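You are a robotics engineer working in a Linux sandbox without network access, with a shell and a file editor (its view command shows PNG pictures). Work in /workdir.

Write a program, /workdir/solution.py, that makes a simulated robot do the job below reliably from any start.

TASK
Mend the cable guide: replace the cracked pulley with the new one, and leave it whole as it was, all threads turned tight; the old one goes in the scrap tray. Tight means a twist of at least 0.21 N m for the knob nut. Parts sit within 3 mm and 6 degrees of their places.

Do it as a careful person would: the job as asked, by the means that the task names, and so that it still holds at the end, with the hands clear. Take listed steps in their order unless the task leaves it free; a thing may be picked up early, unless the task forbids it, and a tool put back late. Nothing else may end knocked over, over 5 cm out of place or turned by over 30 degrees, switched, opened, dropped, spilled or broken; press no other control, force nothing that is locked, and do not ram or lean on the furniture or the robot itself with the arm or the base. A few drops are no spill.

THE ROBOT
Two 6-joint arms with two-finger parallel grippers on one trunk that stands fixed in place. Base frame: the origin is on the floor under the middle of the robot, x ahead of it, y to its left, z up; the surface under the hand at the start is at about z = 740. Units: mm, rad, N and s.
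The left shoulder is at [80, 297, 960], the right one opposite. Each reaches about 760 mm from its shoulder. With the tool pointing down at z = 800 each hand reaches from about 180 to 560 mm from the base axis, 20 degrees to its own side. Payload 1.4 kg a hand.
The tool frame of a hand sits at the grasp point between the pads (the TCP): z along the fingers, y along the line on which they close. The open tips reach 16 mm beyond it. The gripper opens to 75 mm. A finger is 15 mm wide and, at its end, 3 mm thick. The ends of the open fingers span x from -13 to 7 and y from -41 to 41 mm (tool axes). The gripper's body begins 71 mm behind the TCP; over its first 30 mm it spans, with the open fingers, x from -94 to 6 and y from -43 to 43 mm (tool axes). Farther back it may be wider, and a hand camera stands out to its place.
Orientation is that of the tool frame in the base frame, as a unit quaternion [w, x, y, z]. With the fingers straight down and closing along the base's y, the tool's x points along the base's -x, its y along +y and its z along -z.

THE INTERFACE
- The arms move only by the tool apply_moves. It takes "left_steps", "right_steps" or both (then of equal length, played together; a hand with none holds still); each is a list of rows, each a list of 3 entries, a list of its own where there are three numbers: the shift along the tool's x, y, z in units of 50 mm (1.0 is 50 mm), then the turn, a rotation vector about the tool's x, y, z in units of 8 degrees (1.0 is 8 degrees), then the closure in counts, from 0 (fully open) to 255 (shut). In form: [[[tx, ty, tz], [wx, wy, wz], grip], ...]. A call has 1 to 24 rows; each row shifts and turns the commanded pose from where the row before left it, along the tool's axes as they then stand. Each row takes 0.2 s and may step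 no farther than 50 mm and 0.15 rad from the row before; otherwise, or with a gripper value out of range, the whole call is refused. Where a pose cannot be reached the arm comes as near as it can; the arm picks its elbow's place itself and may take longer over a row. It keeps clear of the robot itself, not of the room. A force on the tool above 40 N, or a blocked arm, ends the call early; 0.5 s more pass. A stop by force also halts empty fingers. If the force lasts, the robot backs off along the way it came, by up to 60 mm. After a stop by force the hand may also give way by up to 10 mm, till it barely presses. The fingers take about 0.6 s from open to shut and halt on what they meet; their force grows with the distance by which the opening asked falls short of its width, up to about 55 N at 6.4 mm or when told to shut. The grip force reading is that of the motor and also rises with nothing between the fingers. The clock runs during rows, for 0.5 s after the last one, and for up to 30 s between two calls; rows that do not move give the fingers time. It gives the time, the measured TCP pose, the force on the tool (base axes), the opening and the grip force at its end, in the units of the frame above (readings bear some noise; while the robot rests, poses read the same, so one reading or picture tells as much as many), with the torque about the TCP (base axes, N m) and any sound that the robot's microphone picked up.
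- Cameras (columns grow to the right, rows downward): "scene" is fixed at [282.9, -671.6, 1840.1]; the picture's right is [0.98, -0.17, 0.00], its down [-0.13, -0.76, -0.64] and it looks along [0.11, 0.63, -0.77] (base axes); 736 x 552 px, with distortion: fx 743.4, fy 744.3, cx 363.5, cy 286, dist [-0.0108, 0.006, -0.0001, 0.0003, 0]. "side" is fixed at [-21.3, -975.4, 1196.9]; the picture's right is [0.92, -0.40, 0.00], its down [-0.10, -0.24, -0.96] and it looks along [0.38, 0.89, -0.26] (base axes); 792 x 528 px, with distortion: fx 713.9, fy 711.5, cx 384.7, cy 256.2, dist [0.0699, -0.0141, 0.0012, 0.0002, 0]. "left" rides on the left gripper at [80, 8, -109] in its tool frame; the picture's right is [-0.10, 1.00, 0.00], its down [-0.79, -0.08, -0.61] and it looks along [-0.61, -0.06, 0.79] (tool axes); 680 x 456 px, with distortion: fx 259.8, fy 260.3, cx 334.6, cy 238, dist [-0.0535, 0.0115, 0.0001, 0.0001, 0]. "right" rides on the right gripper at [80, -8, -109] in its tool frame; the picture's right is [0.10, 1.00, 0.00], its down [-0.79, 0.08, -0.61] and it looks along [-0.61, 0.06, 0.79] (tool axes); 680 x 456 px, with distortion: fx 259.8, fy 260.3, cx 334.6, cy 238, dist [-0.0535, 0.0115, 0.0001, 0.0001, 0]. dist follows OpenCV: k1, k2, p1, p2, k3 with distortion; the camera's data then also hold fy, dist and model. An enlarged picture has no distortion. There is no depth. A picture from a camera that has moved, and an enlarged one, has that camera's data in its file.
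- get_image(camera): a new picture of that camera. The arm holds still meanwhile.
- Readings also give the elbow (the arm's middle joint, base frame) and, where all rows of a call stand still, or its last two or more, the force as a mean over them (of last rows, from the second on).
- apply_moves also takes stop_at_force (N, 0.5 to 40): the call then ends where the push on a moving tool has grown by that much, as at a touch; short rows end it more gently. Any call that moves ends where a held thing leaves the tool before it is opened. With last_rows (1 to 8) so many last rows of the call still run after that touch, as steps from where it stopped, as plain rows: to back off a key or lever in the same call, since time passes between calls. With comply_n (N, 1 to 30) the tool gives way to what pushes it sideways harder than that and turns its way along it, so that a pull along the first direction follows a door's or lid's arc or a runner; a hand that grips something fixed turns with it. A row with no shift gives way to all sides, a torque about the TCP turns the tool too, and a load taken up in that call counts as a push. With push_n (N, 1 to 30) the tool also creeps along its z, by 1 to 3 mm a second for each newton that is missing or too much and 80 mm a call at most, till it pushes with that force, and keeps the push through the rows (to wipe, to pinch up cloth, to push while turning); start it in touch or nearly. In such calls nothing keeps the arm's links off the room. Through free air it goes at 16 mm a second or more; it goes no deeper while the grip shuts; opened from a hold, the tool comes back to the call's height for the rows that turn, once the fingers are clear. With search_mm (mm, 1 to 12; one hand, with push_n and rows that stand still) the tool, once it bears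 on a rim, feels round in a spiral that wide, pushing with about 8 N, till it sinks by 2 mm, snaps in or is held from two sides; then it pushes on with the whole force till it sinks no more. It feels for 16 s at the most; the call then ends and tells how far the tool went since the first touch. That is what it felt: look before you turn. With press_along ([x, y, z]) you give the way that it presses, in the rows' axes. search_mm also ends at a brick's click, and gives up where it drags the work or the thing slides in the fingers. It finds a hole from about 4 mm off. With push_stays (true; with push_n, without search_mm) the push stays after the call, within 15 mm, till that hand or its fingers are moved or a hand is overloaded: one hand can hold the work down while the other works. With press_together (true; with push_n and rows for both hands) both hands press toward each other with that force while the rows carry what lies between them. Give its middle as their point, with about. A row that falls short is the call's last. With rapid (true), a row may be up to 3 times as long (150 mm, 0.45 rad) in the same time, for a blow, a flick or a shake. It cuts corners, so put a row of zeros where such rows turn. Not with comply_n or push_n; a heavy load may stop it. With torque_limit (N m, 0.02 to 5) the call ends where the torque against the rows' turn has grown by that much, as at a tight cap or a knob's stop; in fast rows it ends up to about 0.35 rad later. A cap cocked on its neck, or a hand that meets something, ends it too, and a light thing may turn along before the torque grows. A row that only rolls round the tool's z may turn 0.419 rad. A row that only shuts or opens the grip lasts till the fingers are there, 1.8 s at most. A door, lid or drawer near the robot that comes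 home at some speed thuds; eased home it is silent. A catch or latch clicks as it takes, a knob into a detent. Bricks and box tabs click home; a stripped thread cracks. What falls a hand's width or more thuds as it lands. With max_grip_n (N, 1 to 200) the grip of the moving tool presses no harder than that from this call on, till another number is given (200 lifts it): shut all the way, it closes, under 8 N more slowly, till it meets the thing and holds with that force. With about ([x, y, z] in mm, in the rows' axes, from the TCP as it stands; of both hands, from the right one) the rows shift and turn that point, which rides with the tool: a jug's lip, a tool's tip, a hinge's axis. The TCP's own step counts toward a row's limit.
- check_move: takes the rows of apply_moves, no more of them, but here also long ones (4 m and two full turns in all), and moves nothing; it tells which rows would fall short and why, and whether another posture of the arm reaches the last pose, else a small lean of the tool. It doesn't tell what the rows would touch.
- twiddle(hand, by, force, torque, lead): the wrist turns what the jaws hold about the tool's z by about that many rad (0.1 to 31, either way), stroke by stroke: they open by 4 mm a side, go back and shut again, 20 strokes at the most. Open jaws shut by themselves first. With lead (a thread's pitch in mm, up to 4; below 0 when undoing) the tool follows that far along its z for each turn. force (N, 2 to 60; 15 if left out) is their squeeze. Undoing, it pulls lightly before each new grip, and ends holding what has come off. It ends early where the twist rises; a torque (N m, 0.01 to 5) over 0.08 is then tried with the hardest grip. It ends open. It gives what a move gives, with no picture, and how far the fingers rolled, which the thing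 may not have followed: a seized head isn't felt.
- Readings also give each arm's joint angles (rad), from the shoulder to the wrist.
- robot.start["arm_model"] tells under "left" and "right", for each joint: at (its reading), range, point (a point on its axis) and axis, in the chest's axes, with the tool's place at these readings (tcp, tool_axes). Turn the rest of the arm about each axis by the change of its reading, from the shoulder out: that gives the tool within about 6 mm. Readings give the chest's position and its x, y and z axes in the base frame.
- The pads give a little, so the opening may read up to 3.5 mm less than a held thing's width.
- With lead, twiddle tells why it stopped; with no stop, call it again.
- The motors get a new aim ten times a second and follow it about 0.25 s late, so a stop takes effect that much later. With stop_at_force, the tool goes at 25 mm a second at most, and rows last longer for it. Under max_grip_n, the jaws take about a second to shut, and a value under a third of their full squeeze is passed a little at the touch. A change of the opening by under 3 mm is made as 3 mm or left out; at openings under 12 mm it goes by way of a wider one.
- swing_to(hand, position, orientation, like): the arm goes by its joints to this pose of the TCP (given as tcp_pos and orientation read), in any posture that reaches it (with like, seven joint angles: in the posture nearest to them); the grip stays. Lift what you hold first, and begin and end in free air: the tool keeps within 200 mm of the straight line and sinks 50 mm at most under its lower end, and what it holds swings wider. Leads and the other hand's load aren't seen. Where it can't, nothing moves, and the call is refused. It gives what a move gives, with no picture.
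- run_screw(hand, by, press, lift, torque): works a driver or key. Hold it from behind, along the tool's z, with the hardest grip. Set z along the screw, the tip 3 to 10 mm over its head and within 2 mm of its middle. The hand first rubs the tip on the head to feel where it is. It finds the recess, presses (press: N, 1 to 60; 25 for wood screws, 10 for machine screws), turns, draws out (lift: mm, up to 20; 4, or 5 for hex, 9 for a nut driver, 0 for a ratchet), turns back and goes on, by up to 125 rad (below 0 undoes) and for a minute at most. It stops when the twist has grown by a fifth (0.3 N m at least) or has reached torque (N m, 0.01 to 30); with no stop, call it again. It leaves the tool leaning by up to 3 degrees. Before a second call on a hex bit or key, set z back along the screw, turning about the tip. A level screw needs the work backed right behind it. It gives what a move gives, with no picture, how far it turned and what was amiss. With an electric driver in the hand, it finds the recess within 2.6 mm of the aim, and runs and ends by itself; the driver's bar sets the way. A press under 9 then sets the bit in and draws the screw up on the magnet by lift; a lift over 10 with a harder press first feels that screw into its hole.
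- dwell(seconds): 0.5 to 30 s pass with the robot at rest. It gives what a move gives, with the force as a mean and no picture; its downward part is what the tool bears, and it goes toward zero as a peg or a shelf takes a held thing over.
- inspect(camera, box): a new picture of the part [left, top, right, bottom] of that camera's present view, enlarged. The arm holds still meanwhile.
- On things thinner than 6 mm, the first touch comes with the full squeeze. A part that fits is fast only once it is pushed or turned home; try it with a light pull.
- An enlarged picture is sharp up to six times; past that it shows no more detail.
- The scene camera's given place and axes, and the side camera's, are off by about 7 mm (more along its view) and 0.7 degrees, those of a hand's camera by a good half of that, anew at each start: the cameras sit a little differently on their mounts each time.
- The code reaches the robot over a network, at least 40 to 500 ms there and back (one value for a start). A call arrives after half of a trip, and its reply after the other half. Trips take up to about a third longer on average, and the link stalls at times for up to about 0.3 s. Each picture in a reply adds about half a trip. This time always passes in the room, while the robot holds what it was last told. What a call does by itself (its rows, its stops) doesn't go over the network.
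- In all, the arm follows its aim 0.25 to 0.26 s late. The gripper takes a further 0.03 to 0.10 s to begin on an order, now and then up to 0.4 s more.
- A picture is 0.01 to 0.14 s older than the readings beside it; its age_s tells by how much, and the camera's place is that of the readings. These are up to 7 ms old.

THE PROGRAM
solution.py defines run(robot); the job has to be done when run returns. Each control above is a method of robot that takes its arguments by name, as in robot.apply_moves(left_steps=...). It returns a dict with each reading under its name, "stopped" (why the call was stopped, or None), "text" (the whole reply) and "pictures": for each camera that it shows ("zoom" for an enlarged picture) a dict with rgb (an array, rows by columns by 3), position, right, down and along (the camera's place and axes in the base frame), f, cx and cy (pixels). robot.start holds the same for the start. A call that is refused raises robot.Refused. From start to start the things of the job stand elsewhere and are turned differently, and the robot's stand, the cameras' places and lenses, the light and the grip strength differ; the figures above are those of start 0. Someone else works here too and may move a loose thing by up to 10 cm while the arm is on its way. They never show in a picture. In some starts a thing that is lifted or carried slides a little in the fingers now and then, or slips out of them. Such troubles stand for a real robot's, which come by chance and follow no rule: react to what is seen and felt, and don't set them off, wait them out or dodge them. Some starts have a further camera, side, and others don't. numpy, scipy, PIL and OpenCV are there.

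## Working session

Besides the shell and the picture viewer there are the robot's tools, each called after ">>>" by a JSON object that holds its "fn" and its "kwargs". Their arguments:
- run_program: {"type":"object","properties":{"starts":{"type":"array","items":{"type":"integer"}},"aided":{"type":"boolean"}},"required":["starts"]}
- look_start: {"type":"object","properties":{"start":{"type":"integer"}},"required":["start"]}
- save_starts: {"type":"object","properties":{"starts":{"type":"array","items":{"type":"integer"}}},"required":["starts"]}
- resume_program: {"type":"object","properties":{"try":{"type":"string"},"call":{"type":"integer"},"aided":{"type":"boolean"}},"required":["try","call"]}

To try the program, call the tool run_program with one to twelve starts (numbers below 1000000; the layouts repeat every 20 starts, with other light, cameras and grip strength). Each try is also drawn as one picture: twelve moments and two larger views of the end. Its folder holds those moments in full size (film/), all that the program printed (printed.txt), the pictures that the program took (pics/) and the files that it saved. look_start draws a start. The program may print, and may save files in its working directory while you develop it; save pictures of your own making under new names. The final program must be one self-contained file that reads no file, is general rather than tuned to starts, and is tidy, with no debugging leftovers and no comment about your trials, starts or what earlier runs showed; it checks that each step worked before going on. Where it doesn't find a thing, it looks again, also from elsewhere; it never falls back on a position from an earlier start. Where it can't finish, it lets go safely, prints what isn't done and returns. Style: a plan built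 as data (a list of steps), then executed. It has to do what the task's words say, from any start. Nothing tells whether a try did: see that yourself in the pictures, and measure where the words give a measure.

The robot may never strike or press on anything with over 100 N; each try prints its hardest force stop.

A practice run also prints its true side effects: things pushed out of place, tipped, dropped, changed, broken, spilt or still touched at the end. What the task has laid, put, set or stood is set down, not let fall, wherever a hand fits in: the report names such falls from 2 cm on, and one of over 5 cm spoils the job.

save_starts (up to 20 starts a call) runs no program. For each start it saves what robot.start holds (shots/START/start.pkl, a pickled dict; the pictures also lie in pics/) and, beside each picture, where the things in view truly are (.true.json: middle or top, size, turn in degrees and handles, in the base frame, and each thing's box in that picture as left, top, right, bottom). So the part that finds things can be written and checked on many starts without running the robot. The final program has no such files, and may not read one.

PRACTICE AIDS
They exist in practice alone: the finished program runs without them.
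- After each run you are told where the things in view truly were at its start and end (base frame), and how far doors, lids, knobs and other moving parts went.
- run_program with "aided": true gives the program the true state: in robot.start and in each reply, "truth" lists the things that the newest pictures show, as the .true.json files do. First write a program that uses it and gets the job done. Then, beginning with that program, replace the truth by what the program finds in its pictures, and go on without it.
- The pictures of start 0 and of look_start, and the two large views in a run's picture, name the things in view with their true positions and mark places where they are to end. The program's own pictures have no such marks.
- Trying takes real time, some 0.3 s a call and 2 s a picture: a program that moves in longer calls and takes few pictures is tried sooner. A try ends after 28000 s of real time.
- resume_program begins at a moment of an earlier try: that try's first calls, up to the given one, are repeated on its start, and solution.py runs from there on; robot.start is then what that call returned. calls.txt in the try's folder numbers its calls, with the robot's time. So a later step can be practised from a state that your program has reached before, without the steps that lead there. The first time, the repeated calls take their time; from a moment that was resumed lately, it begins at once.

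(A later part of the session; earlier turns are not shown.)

```bash
cd /workdir && cmp solution.py dev/final_v1.py && ls runs/031_start69 runs/031_start69/film && cat runs/031_start69/printed.txt && tail -150 runs/031_start69/calls.txt | cut -c1-220 | head -120; cat dev/t16.py
```

```text
runs/031_start69:
calls.txt
film
film.png
pics
printed.txt
solution.py

runs/031_start69/film:
00_0s.png
01_48s.png
02_90s.png
03_153s.png
04_217s.png
05_303s.png
06_423s.png
07_588s.png
08_765s.png
09_944s.png
10_1106s.png
11_1251s.png
The guide is mended and the cracked pulley is in the scrap tray.
472 942.0 s apply_moves
473 944.1 s apply_moves
474 946.1 s apply_moves
475 948.1 s apply_moves
476 950.2 s apply_moves
477 952.3 s apply_moves
478 954.4 s apply_moves
479 956.4 s apply_moves
480 958.4 s apply_moves
481 960.5 s apply_moves
482 962.5 s apply_moves
483 964.5 s apply_moves
484 966.4 s apply_moves
485 968.0 s apply_moves
486 969.6 s apply_moves
487 971.1 s apply_moves
488 973.1 s apply_moves
489 973.2 s inspect
490 974.1 s inspect
491 980.7 s apply_moves
492 982.3 s apply_moves
493 986.4 s apply_moves
494 986.5 s inspect
495 987.4 s inspect
496 991.3 s apply_moves
497 991.4 s inspect
498 992.2 s inspect
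499 995.4 s apply_moves
500 997.6 s apply_moves
501 999.5 s apply_moves
502 1001.7 s apply_moves
503 1001.9 s inspect
504 1003.1 s inspect
505 1006.7 s apply_moves
506 1006.8 s inspect
507 1007.6 s inspect
508 1010.6 s apply_moves
509 1010.7 s inspect
510 1012.9 s apply_moves
511 1014.3 s apply_moves
512 1014.4 s inspect
513 1017.4 s apply_moves
514 1019.2 s apply_moves
515 1019.3 s inspect
516 1022.3 s apply_moves
517 1023.7 s apply_moves
518 1025.8 s apply_moves
519 1025.9 s inspect
520 1026.3 s inspect
521 1028.8 s apply_moves
522 1033.5 s apply_moves
523 1033.6 s inspect
524 1034.4 s inspect
525 1038.0 s apply_moves
526 1038.1 s inspect
527 1041.2 s apply_moves
528 1045.1 s apply_moves
529 1046.5 s apply_moves
530 1050.4 s apply_moves
531 1053.0 s apply_moves
532 1056.8 s apply_moves
533 1058.3 s apply_moves
534 1062.1 s apply_moves
535 1064.8 s apply_moves
536 1068.6 s apply_moves
537 1070.0 s apply_moves
538 1073.9 s apply_moves
539 1074.0 s inspect
540 1074.9 s inspect
541 1078.7 s apply_moves
542 1082.5 s apply_moves
543 1084.0 s apply_moves
544 1087.8 s apply_moves
545 1090.7 s apply_moves
546 1094.5 s apply_moves
547 1096.0 s apply_moves
548 1097.6 s apply_moves
549 1101.8 s apply_moves
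550 1103.3 s apply_moves
551 1105.9 s apply_moves
552 1109.8 s apply_moves
553 1111.2 s apply_moves
554 1112.8 s apply_moves
555 1117.1 s apply_moves
556 1117.2 s inspect
557 1118.1 s inspect
558 1122.0 s apply_moves
559 1125.9 s apply_moves
560 1127.3 s apply_moves
561 1128.9 s apply_moves
562 1133.2 s apply_moves
563 1134.6 s apply_moves
564 1137.3 s apply_moves
565 1141.1 s apply_moves
566 1142.5 s apply_moves
567 1144.2 s apply_moves
568 1148.5 s apply_moves
569 1148.6 s inspect
570 1149.5 s inspect
571 1152.0 s apply_moves
572 1154.8 s apply_moves
573 1158.7 s apply_moves
574 1160.1 s apply_moves
575 1161.8 s apply_moves
576 1166.0 s apply_moves
577 1166.1 s inspect
578 1167.0 s inspect
579 1169.9 s apply_moves
580 1171.3 s apply_moves
581 1173.4 s apply_moves
582 1175.4 s apply_moves
583 1177.5 s apply_moves
584 1179.5 s apply_moves
585 1181.5 s apply_moves
586 1183.6 s apply_moves
587 1185.6 s apply_moves
588 1187.6 s apply_moves
589 1189.7 s apply_moves
590 1191.7 s apply_moves
591 1193.7 s apply_moves
import re,glob,sys
for d in sorted(glob.glob('runs/%s_start*'%sys.argv[1])):
    t=open(d+'/log.txt').read()
    for a,b in ((3,4),(5,6),(14,15),(16,17)):
        m=re.search(r'STEP %d .*?STEP %d '%(a,b),t,re.S)
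        if not m: continue
        s=m.group(0)
        if a<10:
            L=re.findall(r'(stroke \d+|pull) .*?\] .*?\[[\d.]+, [-\d.]+, ([\d.]+)\] ([-\d.]+)',s)
            print(d[-7:],'off',' '.join('%s%s/%s'%('P' if k=='pull' else '',z[1:3],y[:-2]) for k,z,y in L))
        else:
            L=re.findall(r'stroke \d+ .*?\] .*?\[[\d.]+, [-\d.]+, ([\d.]+)\] ([-\d.]+)',s)
            T=re.findall(r'twist \S+ (\S+) .*?\] \[[\d.]+, [-\d.]+, ([\d.]+)\] ([-\d.]+)',s)
            print(d[-7:],'on ',' '.join('%s/%s'%(z[1:3],y[:-2]) for z,y in L),'|',' '.join('%s@%s'%(q,y[:-2]) for q,z,y in T[-7:]))
```

View /workdir/runs/031_start69/film.png

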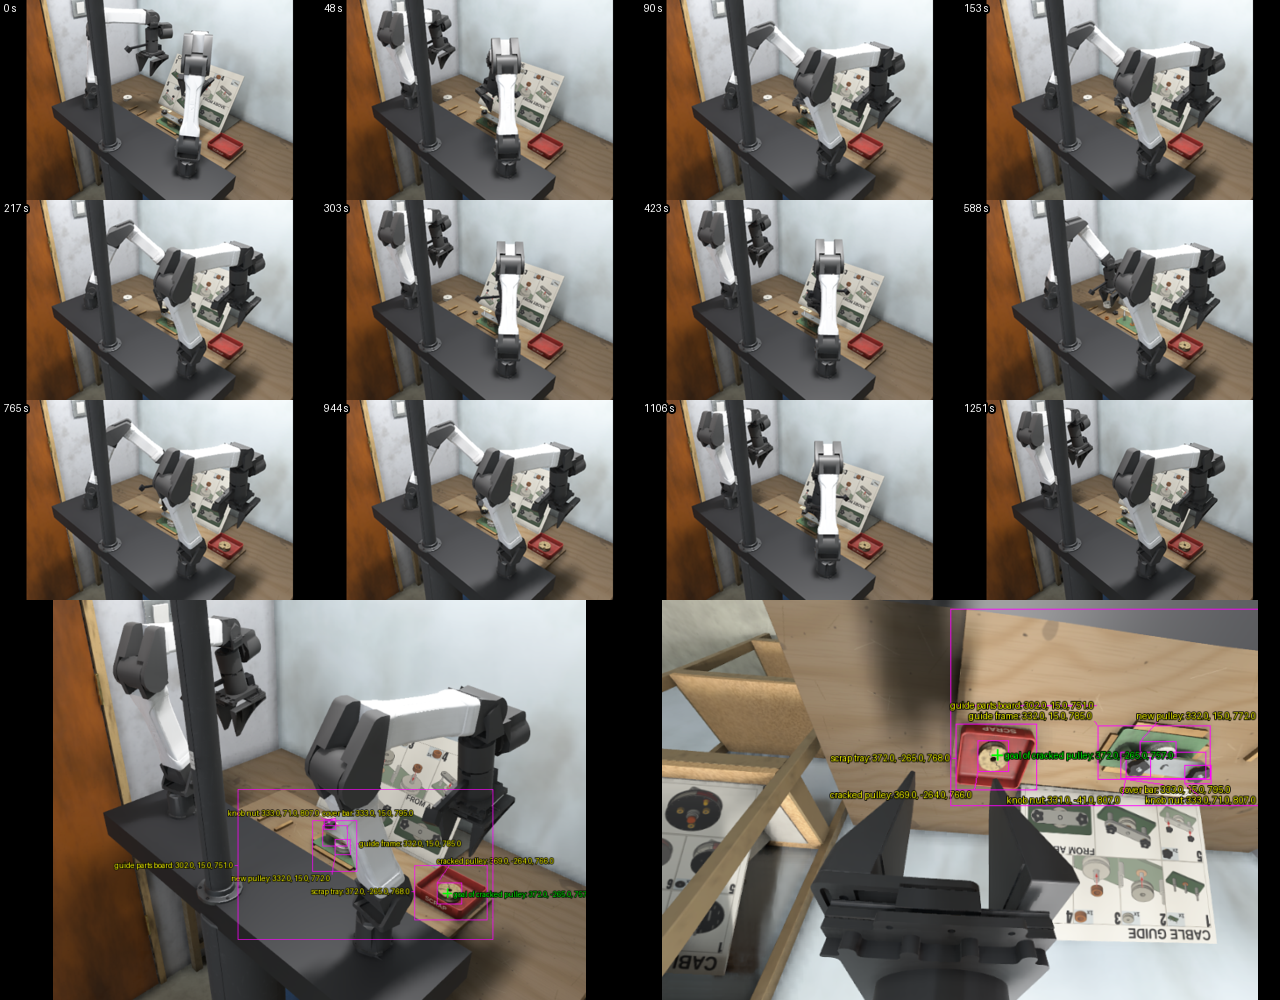

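```bash
cd /workdir && python3 dev/t16.py 025 | grep " on "; echo; sed -n 425,497p runs/031_start69/calls.txt | awk '{printf "%s:%s(%s) ", $1, $2, substr($4,1,3)}'; echo; sed -n 575,621p runs/031_start69/calls.txt | awk '{printf "%s:%s(%s) ", $1, $2, substr($4,1,3)}'; ls runs/031_start69/pics | tail -40
```

```text
start20 on  14/-126 13/34 13/-165 12/-7 11/150 11/-49 10/107 09/-95 08/64 08/-134 07/49 | 0.04@108 0.04@94 -0.02@81 0.22@68 0.28@58 0.52@53 0.72@49
start20 on  14/-133 13/29 13/-174 12/-14 11/147 11/-55 10/104 09/-97 08/63 08/-138 07/45 | -0.14@77 0.04@65 0.27@53 0.26@50 0.39@50 0.45@48 0.58@45
start21 on  14/79 13/-124 13/34 12/-166 11/-9 11/150 10/-51 09/108 08/-95 08/63 07/-99 | 0.00@-39 0.04@-53 0.02@-67 0.02@-80 0.30@-93 0.39@-96 0.60@-99
start21 on  14/-135 13/24 13/-176 12/-19 11/140 11/-61 10/97 09/-105 08/55 08/-145 07/39 | 0.02@98 0.01@84 -0.07@70 0.21@57 0.37@46 0.49@43 0.59@39
start24 on  14/-138 13/21 13/179 12/-24 11/134 11/-66 10/91 09/-111 08/49 08/-151 07/37 | -0.04@107 -0.01@93 0.04@79 0.12@65 0.20@53 0.47@40 0.62@37
start24 on  14/-138 13/18 13/175 12/-26 11/132 11/-70 10/89 09/-111 08/46 08/-155 07/38 | -0.00@88 0.02@74 -0.03@61 0.32@48 0.41@45 0.49@42 0.52@38
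start25 on  14/-123 13/35 13/-168 12/-7 11/150 11/-52 10/108 09/-93 08/64 08/-137 07/53 | -0.04@109 -0.06@95 0.03@82 0.10@69 0.31@58 0.40@55 0.54@53
start25 on  14/-137 13/21 13/-180 12/-20 11/136 11/-65 10/94 09/-109 08/48 08/-153 07/41 | -0.01@92 -0.04@79 -0.00@65 0.23@54 0.51@46 0.48@44 0.70@41
start26 on  14/-128 13/30 13/-171 12/-13 11/145 11/-56 10/105 09/-97 08/61 08/-137 07/47 | -0.02@106 -0.06@92 -0.02@79 0.11@66 0.35@53 0.43@50 0.74@47
start26 on  14/-139 13/22 13/178 12/-24 11/135 11/-67 10/89 09/-113 08/46 08/-155 07/41 | 0.03@101 0.04@87 0.06@73 0.11@60 0.31@48 0.42@44 0.50@41
start27 on  14/-123 13/35 13/-166 12/-5 11/153 11/-48 10/110 09/-90 08/68 08/-133 07/56 | -0.01@114 0.05@100 0.06@86 0.05@73 0.32@61 0.43@59 0.55@56
start27 on  14/-145 13/16 13/174 12/-26 11/132 11/-70 10/90 09/-110 08/48 08/-155 07/30 | 0.12@48 0.29@37 0.33@37 0.33@37 0.41@35 0.49@33 0.56@30
start29 on  14/-128 13/30 13/-171 12/-12 11/145 11/-57 10/100 09/-101 08/56 08/-144 07/51 | -0.06@114 -0.04@100 -0.04@87 0.07@74 0.16@63 0.39@53 0.53@51
start29 on  14/-136 13/20 13/180 12/-19 11/137 11/-65 10/93 09/-106 08/51 08/-149 07/40 | 0.00@94 -0.05@80 -0.05@67 0.10@55 0.33@45 0.42@43 0.57@40
start32 on  14/-128 13/28 13/-173 12/-14 11/141 11/-60 10/100 09/-101 08/57 08/-143 07/49 | -0.09@115 -0.07@101 -0.04@88 0.05@74 0.17@62 0.38@51 0.66@49
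start32 on  14/-127 13/33 13/-170 12/-11 11/149 11/-55 10/104 09/-95 08/64 08/-139 07/45 | 0.00@104 0.01@90 0.07@76 0.14@63 0.32@51 0.53@48 0.53@45
start34 on  14/-144 13/13 13/170 12/-31 11/128 11/-74 10/86 09/-114 08/44 08/-158 07/24 | 0.01@86 -0.06@72 0.01@58 0.20@45 0.27@33 0.46@27 0.68@24
start34 on  14/-144 13/15 13/174 12/-28 11/130 11/-71 10/88 09/-115 08/44 08/-155 07/31 | 0.08@101 0.12@87 0.04@73 0.13@60 0.17@47 0.42@34 0.59@31
start37 on  14/-143 13/19 13/177 12/-23 11/137 11/-66 10/92 09/-108 08/51 08/-151 07/38 | -0.01@79 0.05@65 0.09@52 0.28@40 0.43@38 0.42@38 0.59@38
start37 on  14/61 13/-139 13/19 12/178 11/-20 11/136 10/-65 09/94 08/-107 08/51 07/-124 | 0.04@-106 0.28@-119 0.56@-123 0.46@-123 0.30@-123 0.44@-123 0.50@-124
start39 on  14/-123 13/34 13/-169 12/-11 11/149 11/-54 10/103 09/-98 08/62 08/-141 07/51 | -0.02@103 0.00@89 0.03@75 0.25@63 0.40@55 0.49@52 0.57@51
start39 on  14/-128 13/29 13/-174 12/-14 11/144 11/-58 10/99 09/-101 08/56 08/-144 07/51 | 0.03@100 0.01@87 0.13@73 0.21@62 0.32@56 0.48@54 0.55@51

425:837.3(app) 426:841.1(app) 427:843.8(app) 428:847.6(app) 429:849.0(app) 430:850.7(app) 431:854.9(app) 432:856.3(app) 433:857.8(app) 434:860.4(app) 435:864.2(app) 436:865.7(app) 437:867.3(app) 438:871.5(app) 439:871.7(ins) 440:872.1(ins) 441:875.9(app) 442:879.9(app) 443:881.3(app) 444:882.9(app) 445:887.2(app) 446:888.6(app) 447:891.4(app) 448:895.3(app) 449:896.7(app) 450:898.4(app) 451:902.6(app) 452:902.7(ins) 453:903.3(ins) 454:905.6(app) 455:908.2(app) 456:912.0(app) 457:913.5(app) 458:915.1(app) 459:919.4(app) 460:919.5(ins) 461:919.9(ins) 462:922.0(app) 463:924.7(app) 464:928.5(app) 465:929.9(app) 466:931.6(app) 467:935.8(app) 468:936.0(ins) 469:936.7(ins) 470:939.0(app) 471:940.6(app) 472:942.0(app) 473:944.1(app) 474:946.1(app) 475:948.1(app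) 476:950.2(app) 477:952.3(app) 478:954.4(app) 479:956.4(app) 480:958.4(app) 481:960.5(app) 482:962.5(app) 483:964.5(app) 484:966.4(app) 485:968.0(app) 486:969.6(app) 487:971.1(app) 488:973.1(app) 489:973.2(ins) 490:974.1(ins) 491:980.7(app) 492:982.3(app) 493:986.4(app) 494:986.5(ins) 495:987.4(ins) 496:991.3(app) 497:991.4(ins) 
575:1161.8(app) 576:1166.0(app) 577:1166.1(ins) 578:1167.0(ins) 579:1169.9(app) 580:1171.3(app) 581:1173.4(app) 582:1175.4(app) 583:1177.5(app) 584:1179.5(app) 585:1181.5(app) 586:1183.6(app) 587:1185.6(app) 588:1187.6(app) 589:1189.7(app) 590:1191.7(app) 591:1193.7(app) 592:1195.8(app) 593:1197.8(app) 594:1199.9(app) 595:1201.3(app) 596:1202.9(app) 597:1207.2(app) 598:1207.3(ins) 599:1208.2(ins) 600:1210.5(app) 601:1212.0(app) 602:1213.4(app) 603:1215.5(app) 604:1217.5(app) 605:1219.5(app) 606:1221.6(app) 607:1223.6(app) 608:1225.6(app) 609:1227.7(app) 610:1229.7(app) 611:1231.8(app) 612:1233.8(app) 613:1236.0(app) 614:1237.8(app) 615:1239.6(app) 616:1241.3(app) 617:1242.7(app) 618:1244.8(app) 619:1244.9(ins) 620:1245.7(ins) 621:1250.6(app) 563_zoom.json
563_zoom.png
566_zoom.json
566_zoom.png
569_zoom.json
569_zoom.png
573_zoom.json
573_zoom.png
574_zoom.json
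574_zoom.png
577_zoom.json
577_zoom.png
578_zoom.json
578_zoom.png
580_zoom.json
580_zoom.png
594_zoom.json
594_zoom.png
595_zoom.json
595_zoom.png
612_zoom.json
612_zoom.png
613_zoom.json
613_zoom.png
625_zoom.json
625_zoom.png
626_zoom.json
626_zoom.png
634_zoom.json
634_zoom.png
635_zoom.json
635_zoom.png
655_zoom.json
655_zoom.png
656_zoom.json
656_zoom.png
677_zoom.json
677_zoom.png
678_zoom.json
678_zoom.png
```

```bash
cd /workdir && cat > dev/probe.py <<'E'
import numpy as np
from scipy.spatial.transform import Rotation
def run(robot):
    side='left'
    def show(tag,r):
        w,x,y,z=r[side+'_orientation']; R=Rotation.from_quat([x,y,z,w]).as_matrix()
        p=robot.get_image(camera=side)
        nuts=[(t['centre'],t['yaw']) for t in p.get('truth') or [] if 'nut' in t['name']]
        print(tag,'twist %.2f'%(-np.array(r[side+'_wrist_torque'])@R[:,2]),'gap',r[side+'_finger_gap'],nuts)
        return R
    R=show('last turn',robot.start)
    for k in range(22):
        v=R.T@np.array([0,0,1.0])*(3/8)
        r=robot.apply_moves(left_steps=[[[0,0,0],v.tolist(),255],[[0,0,0],[0,0,0],255]],about=[0,0,11])
        R=show('back %d'%(3*k+3),r)
E
cp dev/probe.py solution.py
```

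```text
(no output)
```

>>> {"fn": "resume_program", "kwargs": {"try": "031_start69", "call": 486, "aided": true}}

```text
start 69: the program ran to its end; ended at 996 s after 45 calls; force stops 0; side effects: guide nut0 is still touched; picture: runs/032_start69/film.png
truly, at the start (base frame, mm): new pulley middle [352.0, 393.0, 749.0], turned -33.0 degrees; cover bar middle [332.0, 15.0, 795.0], turned -90.0 degrees; knob nut middle [332.0, 71.0, 807.0], turned -90.0 degrees; knob nut middle [332.0, -41.0, 807.0], turned -90.0 degrees; cracked pulley middle [332.0, 15.0, 772.0], turned -90.0 degrees; guide scrap top [372.0, -265.0, 757.0], turned -90.0 degrees; guide frame middle [332.0, 15.0, 785.0], turned -90.0 degrees; guide parts board middle [302.0, 15.0, 751.0], turned -90.0 degrees; scrap tray middle [372.0, -265.0, 768.0], turned -90.0 degrees; guide leaflet middle [543.0, 24.0, 873.0], turned -90.0 degrees
truly, at the end (base frame, mm): new pulley middle [332.0, 15.0, 772.0], turned -163.0 degrees; cover bar middle [333.0, 14.0, 795.0], turned -89.0 degrees; knob nut middle [331.0, 71.0, 807.0], turned -68.0 degrees; knob nut middle [343.0, -121.0, 761.0], turned 55.0 degrees; cracked pulley middle [369.0, -265.0, 766.0], turned -149.0 degrees; guide scrap top [372.0, -265.0, 757.0], turned -90.0 degrees; guide frame middle [332.0, 15.0, 785.0], turned -89.0 degrees; guide parts board middle [302.0, 15.0, 751.0], turned -90.0 degrees; guide leaflet middle [543.0, 24.0, 873.0], turned -90.0 degrees; scrap tray middle [372.0, -265.0, 768.0], turned -90.0 degrees
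last turn twist 0.50 gap 28.1 [([333.0, 71.0, 807.0], -116.0), ([343.0, -121.0, 761.0], 55.0)]
back 3 twist 0.13 gap 28.1 [([333.0, 71.0, 807.0], -116.0), ([343.0, -121.0, 761.0], 55.0)]
back 6 twist -0.33 gap 28.1 [([333.0, 71.0, 807.0], -116.0), ([343.0, -121.0, 761.0], 55.0)]
back 9 twist -0.52 gap 28.1 [([331.0, 71.0, 807.0], -115.0), ([343.0, -121.0, 761.0], 55.0)]
back 12 twist -0.41 gap 27.8 [([331.0, 71.0, 807.0], -115.0), ([343.0, -121.0, 761.0], 55.0)]
back 15 twist -0.31 gap 27.8 [([331.0, 71.0, 807.0], -114.0), ([343.0, -121.0, 761.0], 55.0)]
back 18 twist -0.42 gap 27.6 [([331.0, 71.0, 807.0], -114.0), ([343.0, -121.0, 761.0], 55.0)]
back 21 twist -0.55 gap 27.3 [([331.0, 71.0, 807.0], -114.0), ([343.0, -121.0, 761.0], 55.0)]
back 24 twist -0.61 gap 27.3 [([331.0, 71.0, 807.0], -113.0), ([343.0, -121.0, 761.0], 55.0)]
back 27 twist -0.55 gap 27.3 [([331.0, 71.0, 807.0], -110.0), ([343.0, -121.0, 761.0], 55.0)]
back 30 twist -0.52 gap 27.3 [([331.0, 71.0, 807.0], -106.0), ([343.0, -121.0, 761.0], 55.0)]
back 33 twist -0.44 gap 27.3 [([331.0, 71.0, 807.0], -103.0), ([343.0, -121.0, 761.0], 55.0)]
back 36 twist -0.33 gap 27.3 [([331.0, 71.0, 807.0], -100.0), ([343.0, -121.0, 761.0], 55.0)]
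back 39 twist -0.30 gap 27.3 [([331.0, 71.0, 807.0], -96.0), ([343.0, -121.0, 761.0], 55.0)]
back 42 twist -0.26 gap 27.3 [([331.0, 71.0, 807.0], -93.0), ([343.0, -121.0, 761.0], 55.0)]
back 45 twist -0.25 gap 27.3 [([331.0, 71.0, 807.0], -90.0), ([343.0, -121.0, 761.0], 55.0)]
back 48 twist -0.18 gap 27.3 [([331.0, 71.0, 807.0], -87.0), ([343.0, -121.0, 761.0], 55.0)]
back 51 twist -0.15 gap 27.3 [([331.0, 71.0, 807.0], -83.0), ([343.0, -121.0, 761.0], 55.0)]
back 54 twist -0.11 gap 27.3 [([331.0, 71.0, 807.0], -80.0), ([343.0, -121.0, 761.0], 55.0)]
back 57 twist -0.12 gap 27.3 [([331.0, 71.0, 807.0], -77.0), ([343.0, -121.0, 761.0], 55.0)]
back 60 twist -0.09 gap 27.3 [([331.0, 71.0, 807.0], -74.0), ([343.0, -121.0, 761.0], 55.0)]
back 63 twist -0.12 gap 27.3 [([331.0, 71.0, 807.0], -71.0), ([343.0, -121.0, 761.0], 55.0)]
back 66 twist -0.10 gap 27.3 [([331.0, 71.0, 807.0], -68.0), ([343.0, -121.0, 761.0], 55.0)]
```

```bash
cd /workdir && cp dev/final_v1.py solution.py && cmp solution.py runs/031_start69/solution.py && echo same
```

```text
same
```

>>> {"fn": "run_program", "kwargs": {"starts": [72,73,74,75,76,77,78,79,1215,4321,77707,500013]}}

```text
start 72: the program ran to its end; ended at 1482 s after 640 calls; force stops 0; side effects: none; picture: runs/033_start72/film.png
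truly, at the start (base frame, mm): new pulley middle [449.0, 488.0, 756.0], turned 91.0 degrees; cover bar middle [432.0, 115.0, 795.0], turned -90.0 degrees; knob nut middle [432.0, 171.0, 807.0], turned -90.0 degrees; knob nut middle [432.0, 59.0, 807.0], turned -90.0 degrees; cracked pulley middle [432.0, 115.0, 772.0], turned -90.0 degrees; guide scrap top [472.0, -165.0, 757.0], turned -90.0 degrees; guide parts board middle [402.0, 115.0, 751.0], turned -90.0 degrees; guide frame middle [432.0, 115.0, 785.0], turned -90.0 degrees; scrap tray middle [472.0, -165.0, 768.0], turned -90.0 degrees; guide leaflet middle [641.0, 115.0, 873.0], turned -90.0 degrees
truly, at the end (base frame, mm): new pulley middle [432.0, 115.0, 772.0], turned -59.0 degrees; cover bar middle [433.0, 116.0, 795.0], turned -90.0 degrees; knob nut middle [433.0, 171.0, 807.0], turned 47.0 degrees; knob nut middle [432.0, 59.0, 807.0], turned 34.0 degrees; cracked pulley middle [469.0, -166.0, 766.0], turned -109.0 degrees; guide scrap top [474.0, -169.0, 757.0], turned -90.0 degrees; scrap tray middle [474.0, -169.0, 768.0], turned -90.0 degrees; guide parts board middle [402.0, 115.0, 751.0], turned -90.0 degrees; guide frame middle [432.0, 115.0, 785.0], turned -91.0 degrees
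The guide is mended and the cracked pulley is in the scrap tray.

start 73: the program ran to its end; ended at 1537 s after 693 calls; force stops 0; side effects: none; picture: runs/033_start73/film.png
truly, at the start (base frame, mm): new pulley middle [367.0, 281.0, 762.0], turned -97.0 degrees; cover bar middle [382.0, -35.0, 795.0], turned -90.0 degrees; knob nut middle [382.0, 21.0, 807.0], turned -90.0 degrees; knob nut middle [382.0, -91.0, 807.0], turned -90.0 degrees; cracked pulley middle [382.0, -35.0, 772.0], turned -90.0 degrees; guide scrap top [422.0, -315.0, 757.0], turned -90.0 degrees; guide frame middle [382.0, -35.0, 785.0], turned -90.0 degrees; guide parts board middle [352.0, -35.0, 751.0], turned -90.0 degrees; scrap tray middle [422.0, -315.0, 768.0], turned -90.0 degrees; guide leaflet middle [598.0, -41.0, 873.0], turned -89.0 degrees
truly, at the end (base frame, mm): new pulley middle [382.0, -35.0, 772.0], turned 161.0 degrees; cover bar middle [383.0, -35.0, 795.0], turned -91.0 degrees; knob nut middle [383.0, 21.0, 807.0], turned 53.0 degrees; knob nut middle [382.0, -91.0, 807.0], turned 47.0 degrees; cracked pulley middle [418.0, -323.0, 766.0], turned -146.0 degrees; guide scrap top [422.0, -315.0, 757.0], turned -90.0 degrees; scrap tray middle [422.0, -315.0, 768.0], turned -90.0 degrees; guide frame middle [382.0, -35.0, 785.0], turned -91.0 degrees; guide parts board middle [352.0, -35.0, 751.0], turned -90.0 degrees
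The guide is mended and the cracked pulley is in the scrap tray.

start 74: the program ran to its end; ended at 1563 s after 665 calls; force stops 0; side effects: none; picture: runs/033_start74/film.png
truly, at the start (base frame, mm): new pulley middle [435.0, 277.0, 758.0], turned 11.0 degrees; cover bar middle [382.0, -85.0, 795.0], turned -90.0 degrees; knob nut middle [382.0, -29.0, 807.0], turned -90.0 degrees; knob nut middle [382.0, -141.0, 807.0], turned -90.0 degrees; cracked pulley middle [382.0, -85.0, 772.0], turned -90.0 degrees; guide scrap top [422.0, -365.0, 757.0], turned -90.0 degrees; guide frame middle [382.0, -85.0, 785.0], turned -90.0 degrees; guide parts board middle [352.0, -85.0, 751.0], turned -90.0 degrees; scrap tray middle [422.0, -365.0, 768.0], turned -90.0 degrees; guide leaflet middle [591.0, -85.0, 873.0], turned -90.0 degrees
truly, at the end (base frame, mm): new pulley middle [382.0, -85.0, 772.0], turned 9.0 degrees; cover bar middle [382.0, -85.0, 795.0], turned -90.0 degrees; knob nut middle [382.0, -29.0, 807.0], turned 15.0 degrees; knob nut middle [381.0, -141.0, 807.0], turned -117.0 degrees; cracked pulley middle [414.0, -372.0, 766.0], turned -156.0 degrees; guide scrap top [422.0, -365.0, 757.0], turned -90.0 degrees; scrap tray middle [422.0, -365.0, 768.0], turned -90.0 degrees; guide parts board middle [352.0, -85.0, 751.0], turned -90.0 degrees; guide frame middle [382.0, -85.0, 785.0], turned -91.0 degrees
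The guide is mended and the cracked pulley is in the scrap tray.

start 75: the program ran to its end; ended at 2072 s after 850 calls; force stops 0; side effects: none; picture: runs/033_start75/film.png
truly, at the start (base frame, mm): new pulley middle [570.0, 256.0, 762.0], turned 66.0 degrees; cover bar middle [482.0, -35.0, 795.0], turned -90.0 degrees; knob nut middle [482.0, 21.0, 807.0], turned -90.0 degrees; knob nut middle [482.0, -91.0, 807.0], turned -90.0 degrees; cracked pulley middle [482.0, -35.0, 772.0], turned -90.0 degrees; guide scrap top [522.0, -315.0, 757.0], turned -90.0 degrees; guide parts board middle [452.0, -35.0, 751.0], turned -90.0 degrees; guide frame middle [482.0, -35.0, 785.0], turned -90.0 degrees; scrap tray middle [522.0, -315.0, 768.0], turned -90.0 degrees; guide leaflet middle [691.0, -35.0, 873.0], turned -90.0 degrees
truly, at the end (base frame, mm): new pulley middle [482.0, -35.0, 772.0], turned 46.0 degrees; cover bar middle [483.0, -35.0, 795.0], turned -91.0 degrees; knob nut middle [483.0, 21.0, 807.0], turned -158.0 degrees; knob nut middle [482.0, -91.0, 807.0], turned 39.0 degrees; cracked pulley middle [519.0, -315.0, 766.0], turned -148.0 degrees; guide scrap top [522.0, -315.0, 757.0], turned -90.0 degrees; scrap tray middle [522.0, -315.0, 768.0], turned -90.0 degrees
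unscrew left nut: the fingers do not close on the left nut
unscrew left nut: the left nut is not where it was
mount new pulley: the new pulley is not where it was
The guide is mended and the cracked pulley is in the scrap tray.

start 76: the program ran to its end; ended at 1446 s after 741 calls; force stops 0; side effects: none; picture: runs/033_start76/film.png
truly, at the start (base frame, mm): new pulley middle [447.0, 300.0, 749.0], turned -34.0 degrees; cover bar middle [382.0, -85.0, 795.0], turned -90.0 degrees; knob nut middle [382.0, -29.0, 807.0], turned -90.0 degrees; knob nut middle [382.0, -141.0, 807.0], turned -90.0 degrees; cracked pulley middle [382.0, -85.0, 772.0], turned -90.0 degrees; guide scrap top [422.0, -365.0, 757.0], turned -90.0 degrees; guide frame middle [382.0, -85.0, 785.0], turned -90.0 degrees; guide parts board middle [352.0, -85.0, 751.0], turned -90.0 degrees; scrap tray middle [422.0, -365.0, 768.0], turned -90.0 degrees; guide leaflet middle [599.0, -105.0, 873.0], turned -91.0 degrees
truly, at the end (base frame, mm): new pulley middle [382.0, -85.0, 772.0], turned 174.0 degrees; cover bar middle [382.0, -86.0, 795.0], turned -90.0 degrees; knob nut middle [383.0, -29.0, 807.0], turned 43.0 degrees; knob nut middle [381.0, -141.0, 807.0], turned 41.0 degrees; cracked pulley middle [420.0, -359.0, 766.0], turned -157.0 degrees; guide scrap top [423.0, -358.0, 757.0], turned -90.0 degrees; scrap tray middle [423.0, -358.0, 768.0], turned -90.0 degrees; guide frame middle [382.0, -85.0, 785.0], turned -91.0 degrees; guide parts board middle [352.0, -85.0, 751.0], turned -90.0 degrees; guide leaflet middle [599.0, -105.0, 873.0], turned -91.0 degrees
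mount left nut: the left nut is not where it was
The guide is mended and the cracked pulley is in the scrap tray.

start 77: the program ran to its end; ended at 1420 s after 651 calls; force stops 0; side effects: none; picture: runs/033_start77/film.png
truly, at the start (base frame, mm): new pulley middle [364.0, 351.0, 762.0], turned -17.0 degrees; cover bar middle [332.0, 15.0, 795.0], turned -90.0 degrees; knob nut middle [332.0, 71.0, 807.0], turned -90.0 degrees; knob nut middle [332.0, -41.0, 807.0], turned -90.0 degrees; cracked pulley middle [332.0, 15.0, 772.0], turned -90.0 degrees; guide scrap top [372.0, -265.0, 757.0], turned -90.0 degrees; guide frame middle [332.0, 15.0, 785.0], turned -90.0 degrees; guide parts board middle [302.0, 15.0, 751.0], turned -90.0 degrees; scrap tray middle [372.0, -265.0, 768.0], turned -90.0 degrees; guide leaflet middle [546.0, -10.0, 873.0], turned -90.0 degrees
truly, at the end (base frame, mm): new pulley middle [332.0, 15.0, 772.0], turned -130.0 degrees; cover bar middle [333.0, 15.0, 795.0], turned -91.0 degrees; knob nut middle [333.0, 71.0, 807.0], turned 52.0 degrees; knob nut middle [332.0, -41.0, 807.0], turned 36.0 degrees; cracked pulley middle [367.0, -269.0, 766.0], turned -147.0 degrees; guide scrap top [372.0, -265.0, 757.0], turned -90.0 degrees; scrap tray middle [372.0, -265.0, 768.0], turned -90.0 degrees; guide frame middle [332.0, 15.0, 785.0], turned -91.0 degrees; guide parts board middle [302.0, 15.0, 751.0], turned -90.0 degrees
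The guide is mended and the cracked pulley is in the scrap tray.

start 78: the program ran to its end; ended at 1448 s after 647 calls; force stops 0; side effects: none; picture: runs/033_start78/film.png
truly, at the start (base frame, mm): new pulley middle [498.0, 283.0, 762.0], turned -11.0 degrees; cover bar middle [432.0, 65.0, 795.0], turned -90.0 degrees; knob nut middle [432.0, 121.0, 807.0], turned -90.0 degrees; knob nut middle [432.0, 9.0, 807.0], turned -90.0 degrees; cracked pulley middle [432.0, 65.0, 772.0], turned -90.0 degrees; guide scrap top [472.0, -215.0, 757.0], turned -90.0 degrees; guide parts board middle [402.0, 65.0, 751.0], turned -90.0 degrees; guide frame middle [432.0, 65.0, 785.0], turned -90.0 degrees; scrap tray middle [472.0, -215.0, 768.0], turned -90.0 degrees; guide leaflet middle [641.0, 65.0, 873.0], turned -90.0 degrees
truly, at the end (base frame, mm): new pulley middle [432.0, 65.0, 772.0], turned -71.0 degrees; cover bar middle [432.0, 65.0, 795.0], turned -91.0 degrees; knob nut middle [433.0, 121.0, 807.0], turned 24.0 degrees; knob nut middle [431.0, 9.0, 807.0], turned 38.0 degrees; cracked pulley middle [469.0, -215.0, 766.0], turned -129.0 degrees; guide scrap top [472.0, -215.0, 757.0], turned -90.0 degrees; scrap tray middle [472.0, -215.0, 768.0], turned -90.0 degrees; guide parts board middle [402.0, 65.0, 751.0], turned -90.0 degrees; guide frame middle [432.0, 65.0, 785.0], turned -91.0 degrees
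The guide is mended and the cracked pulley is in the scrap tray.

start 79: the program ran to its end; ended at 1338 s after 653 calls; force stops 0; side effects: none; picture: runs/033_start79/film.png
truly, at the start (base frame, mm): new pulley middle [524.0, 329.0, 762.0], turned 174.0 degrees; cover bar middle [432.0, 65.0, 795.0], turned -90.0 degrees; knob nut middle [432.0, 121.0, 807.0], turned -90.0 degrees; knob nut middle [432.0, 9.0, 807.0], turned -90.0 degrees; cracked pulley middle [432.0, 65.0, 772.0], turned -90.0 degrees; guide scrap top [472.0, -215.0, 757.0], turned -90.0 degrees; guide frame middle [432.0, 65.0, 785.0], turned -90.0 degrees; guide parts board middle [402.0, 65.0, 751.0], turned -90.0 degrees; scrap tray middle [472.0, -215.0, 768.0], turned -90.0 degrees; guide leaflet middle [648.0, 66.0, 873.0], turned -91.0 degrees
truly, at the end (base frame, mm): new pulley middle [432.0, 65.0, 772.0], turned 120.0 degrees; cover bar middle [432.0, 65.0, 795.0], turned -91.0 degrees; knob nut middle [433.0, 121.0, 807.0], turned 39.0 degrees; knob nut middle [432.0, 9.0, 807.0], turned 55.0 degrees; cracked pulley middle [471.0, -222.0, 766.0], turned -128.0 degrees; guide scrap top [472.0, -215.0, 757.0], turned -90.0 degrees; scrap tray middle [472.0, -215.0, 768.0], turned -90.0 degrees; guide parts board middle [402.0, 65.0, 751.0], turned -90.0 degrees; guide frame middle [432.0, 65.0, 785.0], turned -91.0 degrees
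The guide is mended and the cracked pulley is in the scrap tray.

start 1215: the program ran to its end; ended at 1534 s after 725 calls; force stops 0; side effects: none; picture: runs/033_start1215/film.png
truly, at the start (base frame, mm): new pulley middle [570.0, 256.0, 762.0], turned 66.0 degrees; cover bar middle [482.0, -35.0, 795.0], turned -90.0 degrees; knob nut middle [482.0, 21.0, 807.0], turned -90.0 degrees; knob nut middle [482.0, -91.0, 807.0], turned -90.0 degrees; cracked pulley middle [482.0, -35.0, 772.0], turned -90.0 degrees; guide scrap top [522.0, -315.0, 757.0], turned -90.0 degrees; guide parts board middle [452.0, -35.0, 751.0], turned -90.0 degrees; guide frame middle [482.0, -35.0, 785.0], turned -90.0 degrees; scrap tray middle [522.0, -315.0, 768.0], turned -90.0 degrees; guide leaflet middle [691.0, -35.0, 873.0], turned -90.0 degrees
truly, at the end (base frame, mm): new pulley middle [482.0, -35.0, 772.0], turned 46.0 degrees; cover bar middle [483.0, -35.0, 795.0], turned -91.0 degrees; knob nut middle [483.0, 21.0, 807.0], turned 84.0 degrees; knob nut middle [482.0, -91.0, 807.0], turned 54.0 degrees; cracked pulley middle [517.0, -315.0, 766.0], turned -149.0 degrees; guide scrap top [522.0, -315.0, 757.0], turned -90.0 degrees; scrap tray middle [522.0, -315.0, 768.0], turned -90.0 degrees
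mount cover bar: the cover bar is not where it was
The guide is mended and the cracked pulley is in the scrap tray.

start 4321: the program ran to its end; ended at 1298 s after 656 calls; force stops 0; side effects: none; picture: runs/033_start4321/film.png
truly, at the start (base frame, mm): new pulley middle [294.0, 207.0, 762.0], turned -54.0 degrees; cover bar middle [332.0, -85.0, 795.0], turned -90.0 degrees; knob nut middle [332.0, -29.0, 807.0], turned -90.0 degrees; knob nut middle [332.0, -141.0, 807.0], turned -90.0 degrees; cracked pulley middle [332.0, -85.0, 772.0], turned -90.0 degrees; guide scrap top [372.0, -365.0, 757.0], turned -90.0 degrees; guide frame middle [332.0, -85.0, 785.0], turned -90.0 degrees; guide parts board middle [302.0, -85.0, 751.0], turned -90.0 degrees; scrap tray middle [372.0, -365.0, 768.0], turned -90.0 degrees; guide leaflet middle [541.0, -85.0, 873.0], turned -90.0 degrees
truly, at the end (base frame, mm): new pulley middle [332.0, -85.0, 772.0], turned -95.0 degrees; cover bar middle [333.0, -86.0, 795.0], turned -91.0 degrees; knob nut middle [333.0, -29.0, 807.0], turned 41.0 degrees; knob nut middle [332.0, -141.0, 807.0], turned 41.0 degrees; cracked pulley middle [368.0, -364.0, 766.0], turned -157.0 degrees; guide scrap top [372.0, -365.0, 757.0], turned -90.0 degrees; scrap tray middle [372.0, -365.0, 768.0], turned -90.0 degrees; guide frame middle [332.0, -85.0, 785.0], turned -91.0 degrees; guide parts board middle [302.0, -85.0, 751.0], turned -90.0 degrees; guide leaflet middle [541.0, -85.0, 873.0], turned -90.0 degrees
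The guide is mended and the cracked pulley is in the scrap tray.

start 77707: the program ran to its end; ended at 1297 s after 633 calls; force stops 0; side effects: none; picture: runs/033_start77707/film.png
truly, at the start (base frame, mm): new pulley middle [287.0, 364.0, 762.0], turned 12.0 degrees; cover bar middle [332.0, 65.0, 795.0], turned -90.0 degrees; knob nut middle [332.0, 121.0, 807.0], turned -90.0 degrees; knob nut middle [332.0, 9.0, 807.0], turned -90.0 degrees; cracked pulley middle [332.0, 65.0, 772.0], turned -90.0 degrees; guide scrap top [372.0, -215.0, 757.0], turned -90.0 degrees; scrap tray middle [372.0, -215.0, 768.0], turned -90.0 degrees; guide frame middle [332.0, 65.0, 785.0], turned -90.0 degrees; guide parts board middle [302.0, 65.0, 751.0], turned -90.0 degrees; guide leaflet middle [541.0, 65.0, 873.0], turned -90.0 degrees
truly, at the end (base frame, mm): new pulley middle [332.0, 65.0, 772.0], turned -108.0 degrees; cover bar middle [333.0, 65.0, 795.0], turned -90.0 degrees; knob nut middle [333.0, 121.0, 807.0], turned 44.0 degrees; knob nut middle [332.0, 9.0, 807.0], turned 35.0 degrees; cracked pulley middle [367.0, -215.0, 766.0], turned -130.0 degrees; guide scrap top [372.0, -215.0, 757.0], turned -90.0 degrees; scrap tray middle [372.0, -215.0, 768.0], turned -90.0 degrees; guide frame middle [332.0, 65.0, 785.0], turned -91.0 degrees; guide parts board middle [302.0, 65.0, 751.0], turned -90.0 degrees; guide leaflet middle [541.0, 65.0, 873.0], turned -90.0 degrees
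The guide is mended and the cracked pulley is in the scrap tray.

start 500013: the program ran to its end; ended at 1440 s after 662 calls; force stops 0; side effects: none; picture: runs/033_start500013/film.png
truly, at the start (base frame, mm): new pulley middle [367.0, 281.0, 762.0], turned -97.0 degrees; cover bar middle [382.0, -35.0, 795.0], turned -90.0 degrees; knob nut middle [382.0, 21.0, 807.0], turned -90.0 degrees; knob nut middle [382.0, -91.0, 807.0], turned -90.0 degrees; cracked pulley middle [382.0, -35.0, 772.0], turned -90.0 degrees; guide scrap top [422.0, -315.0, 757.0], turned -90.0 degrees; guide frame middle [382.0, -35.0, 785.0], turned -90.0 degrees; guide parts board middle [352.0, -35.0, 751.0], turned -90.0 degrees; scrap tray middle [422.0, -315.0, 768.0], turned -90.0 degrees; guide leaflet middle [598.0, -41.0, 873.0], turned -89.0 degrees
truly, at the end (base frame, mm): new pulley middle [382.0, -34.0, 772.0], turned 171.0 degrees; cover bar middle [383.0, -35.0, 795.0], turned -91.0 degrees; knob nut middle [383.0, 21.0, 807.0], turned 53.0 degrees; knob nut middle [382.0, -91.0, 807.0], turned 37.0 degrees; cracked pulley middle [418.0, -320.0, 766.0], turned -146.0 degrees; guide scrap top [422.0, -315.0, 757.0], turned -90.0 degrees; scrap tray middle [422.0, -315.0, 768.0], turned -90.0 degrees; guide frame middle [382.0, -35.0, 785.0], turned -91.0 degrees; guide parts board middle [352.0, -35.0, 751.0], turned -90.0 degrees
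The guide is mended and the cracked pulley is in the scrap tray.
```

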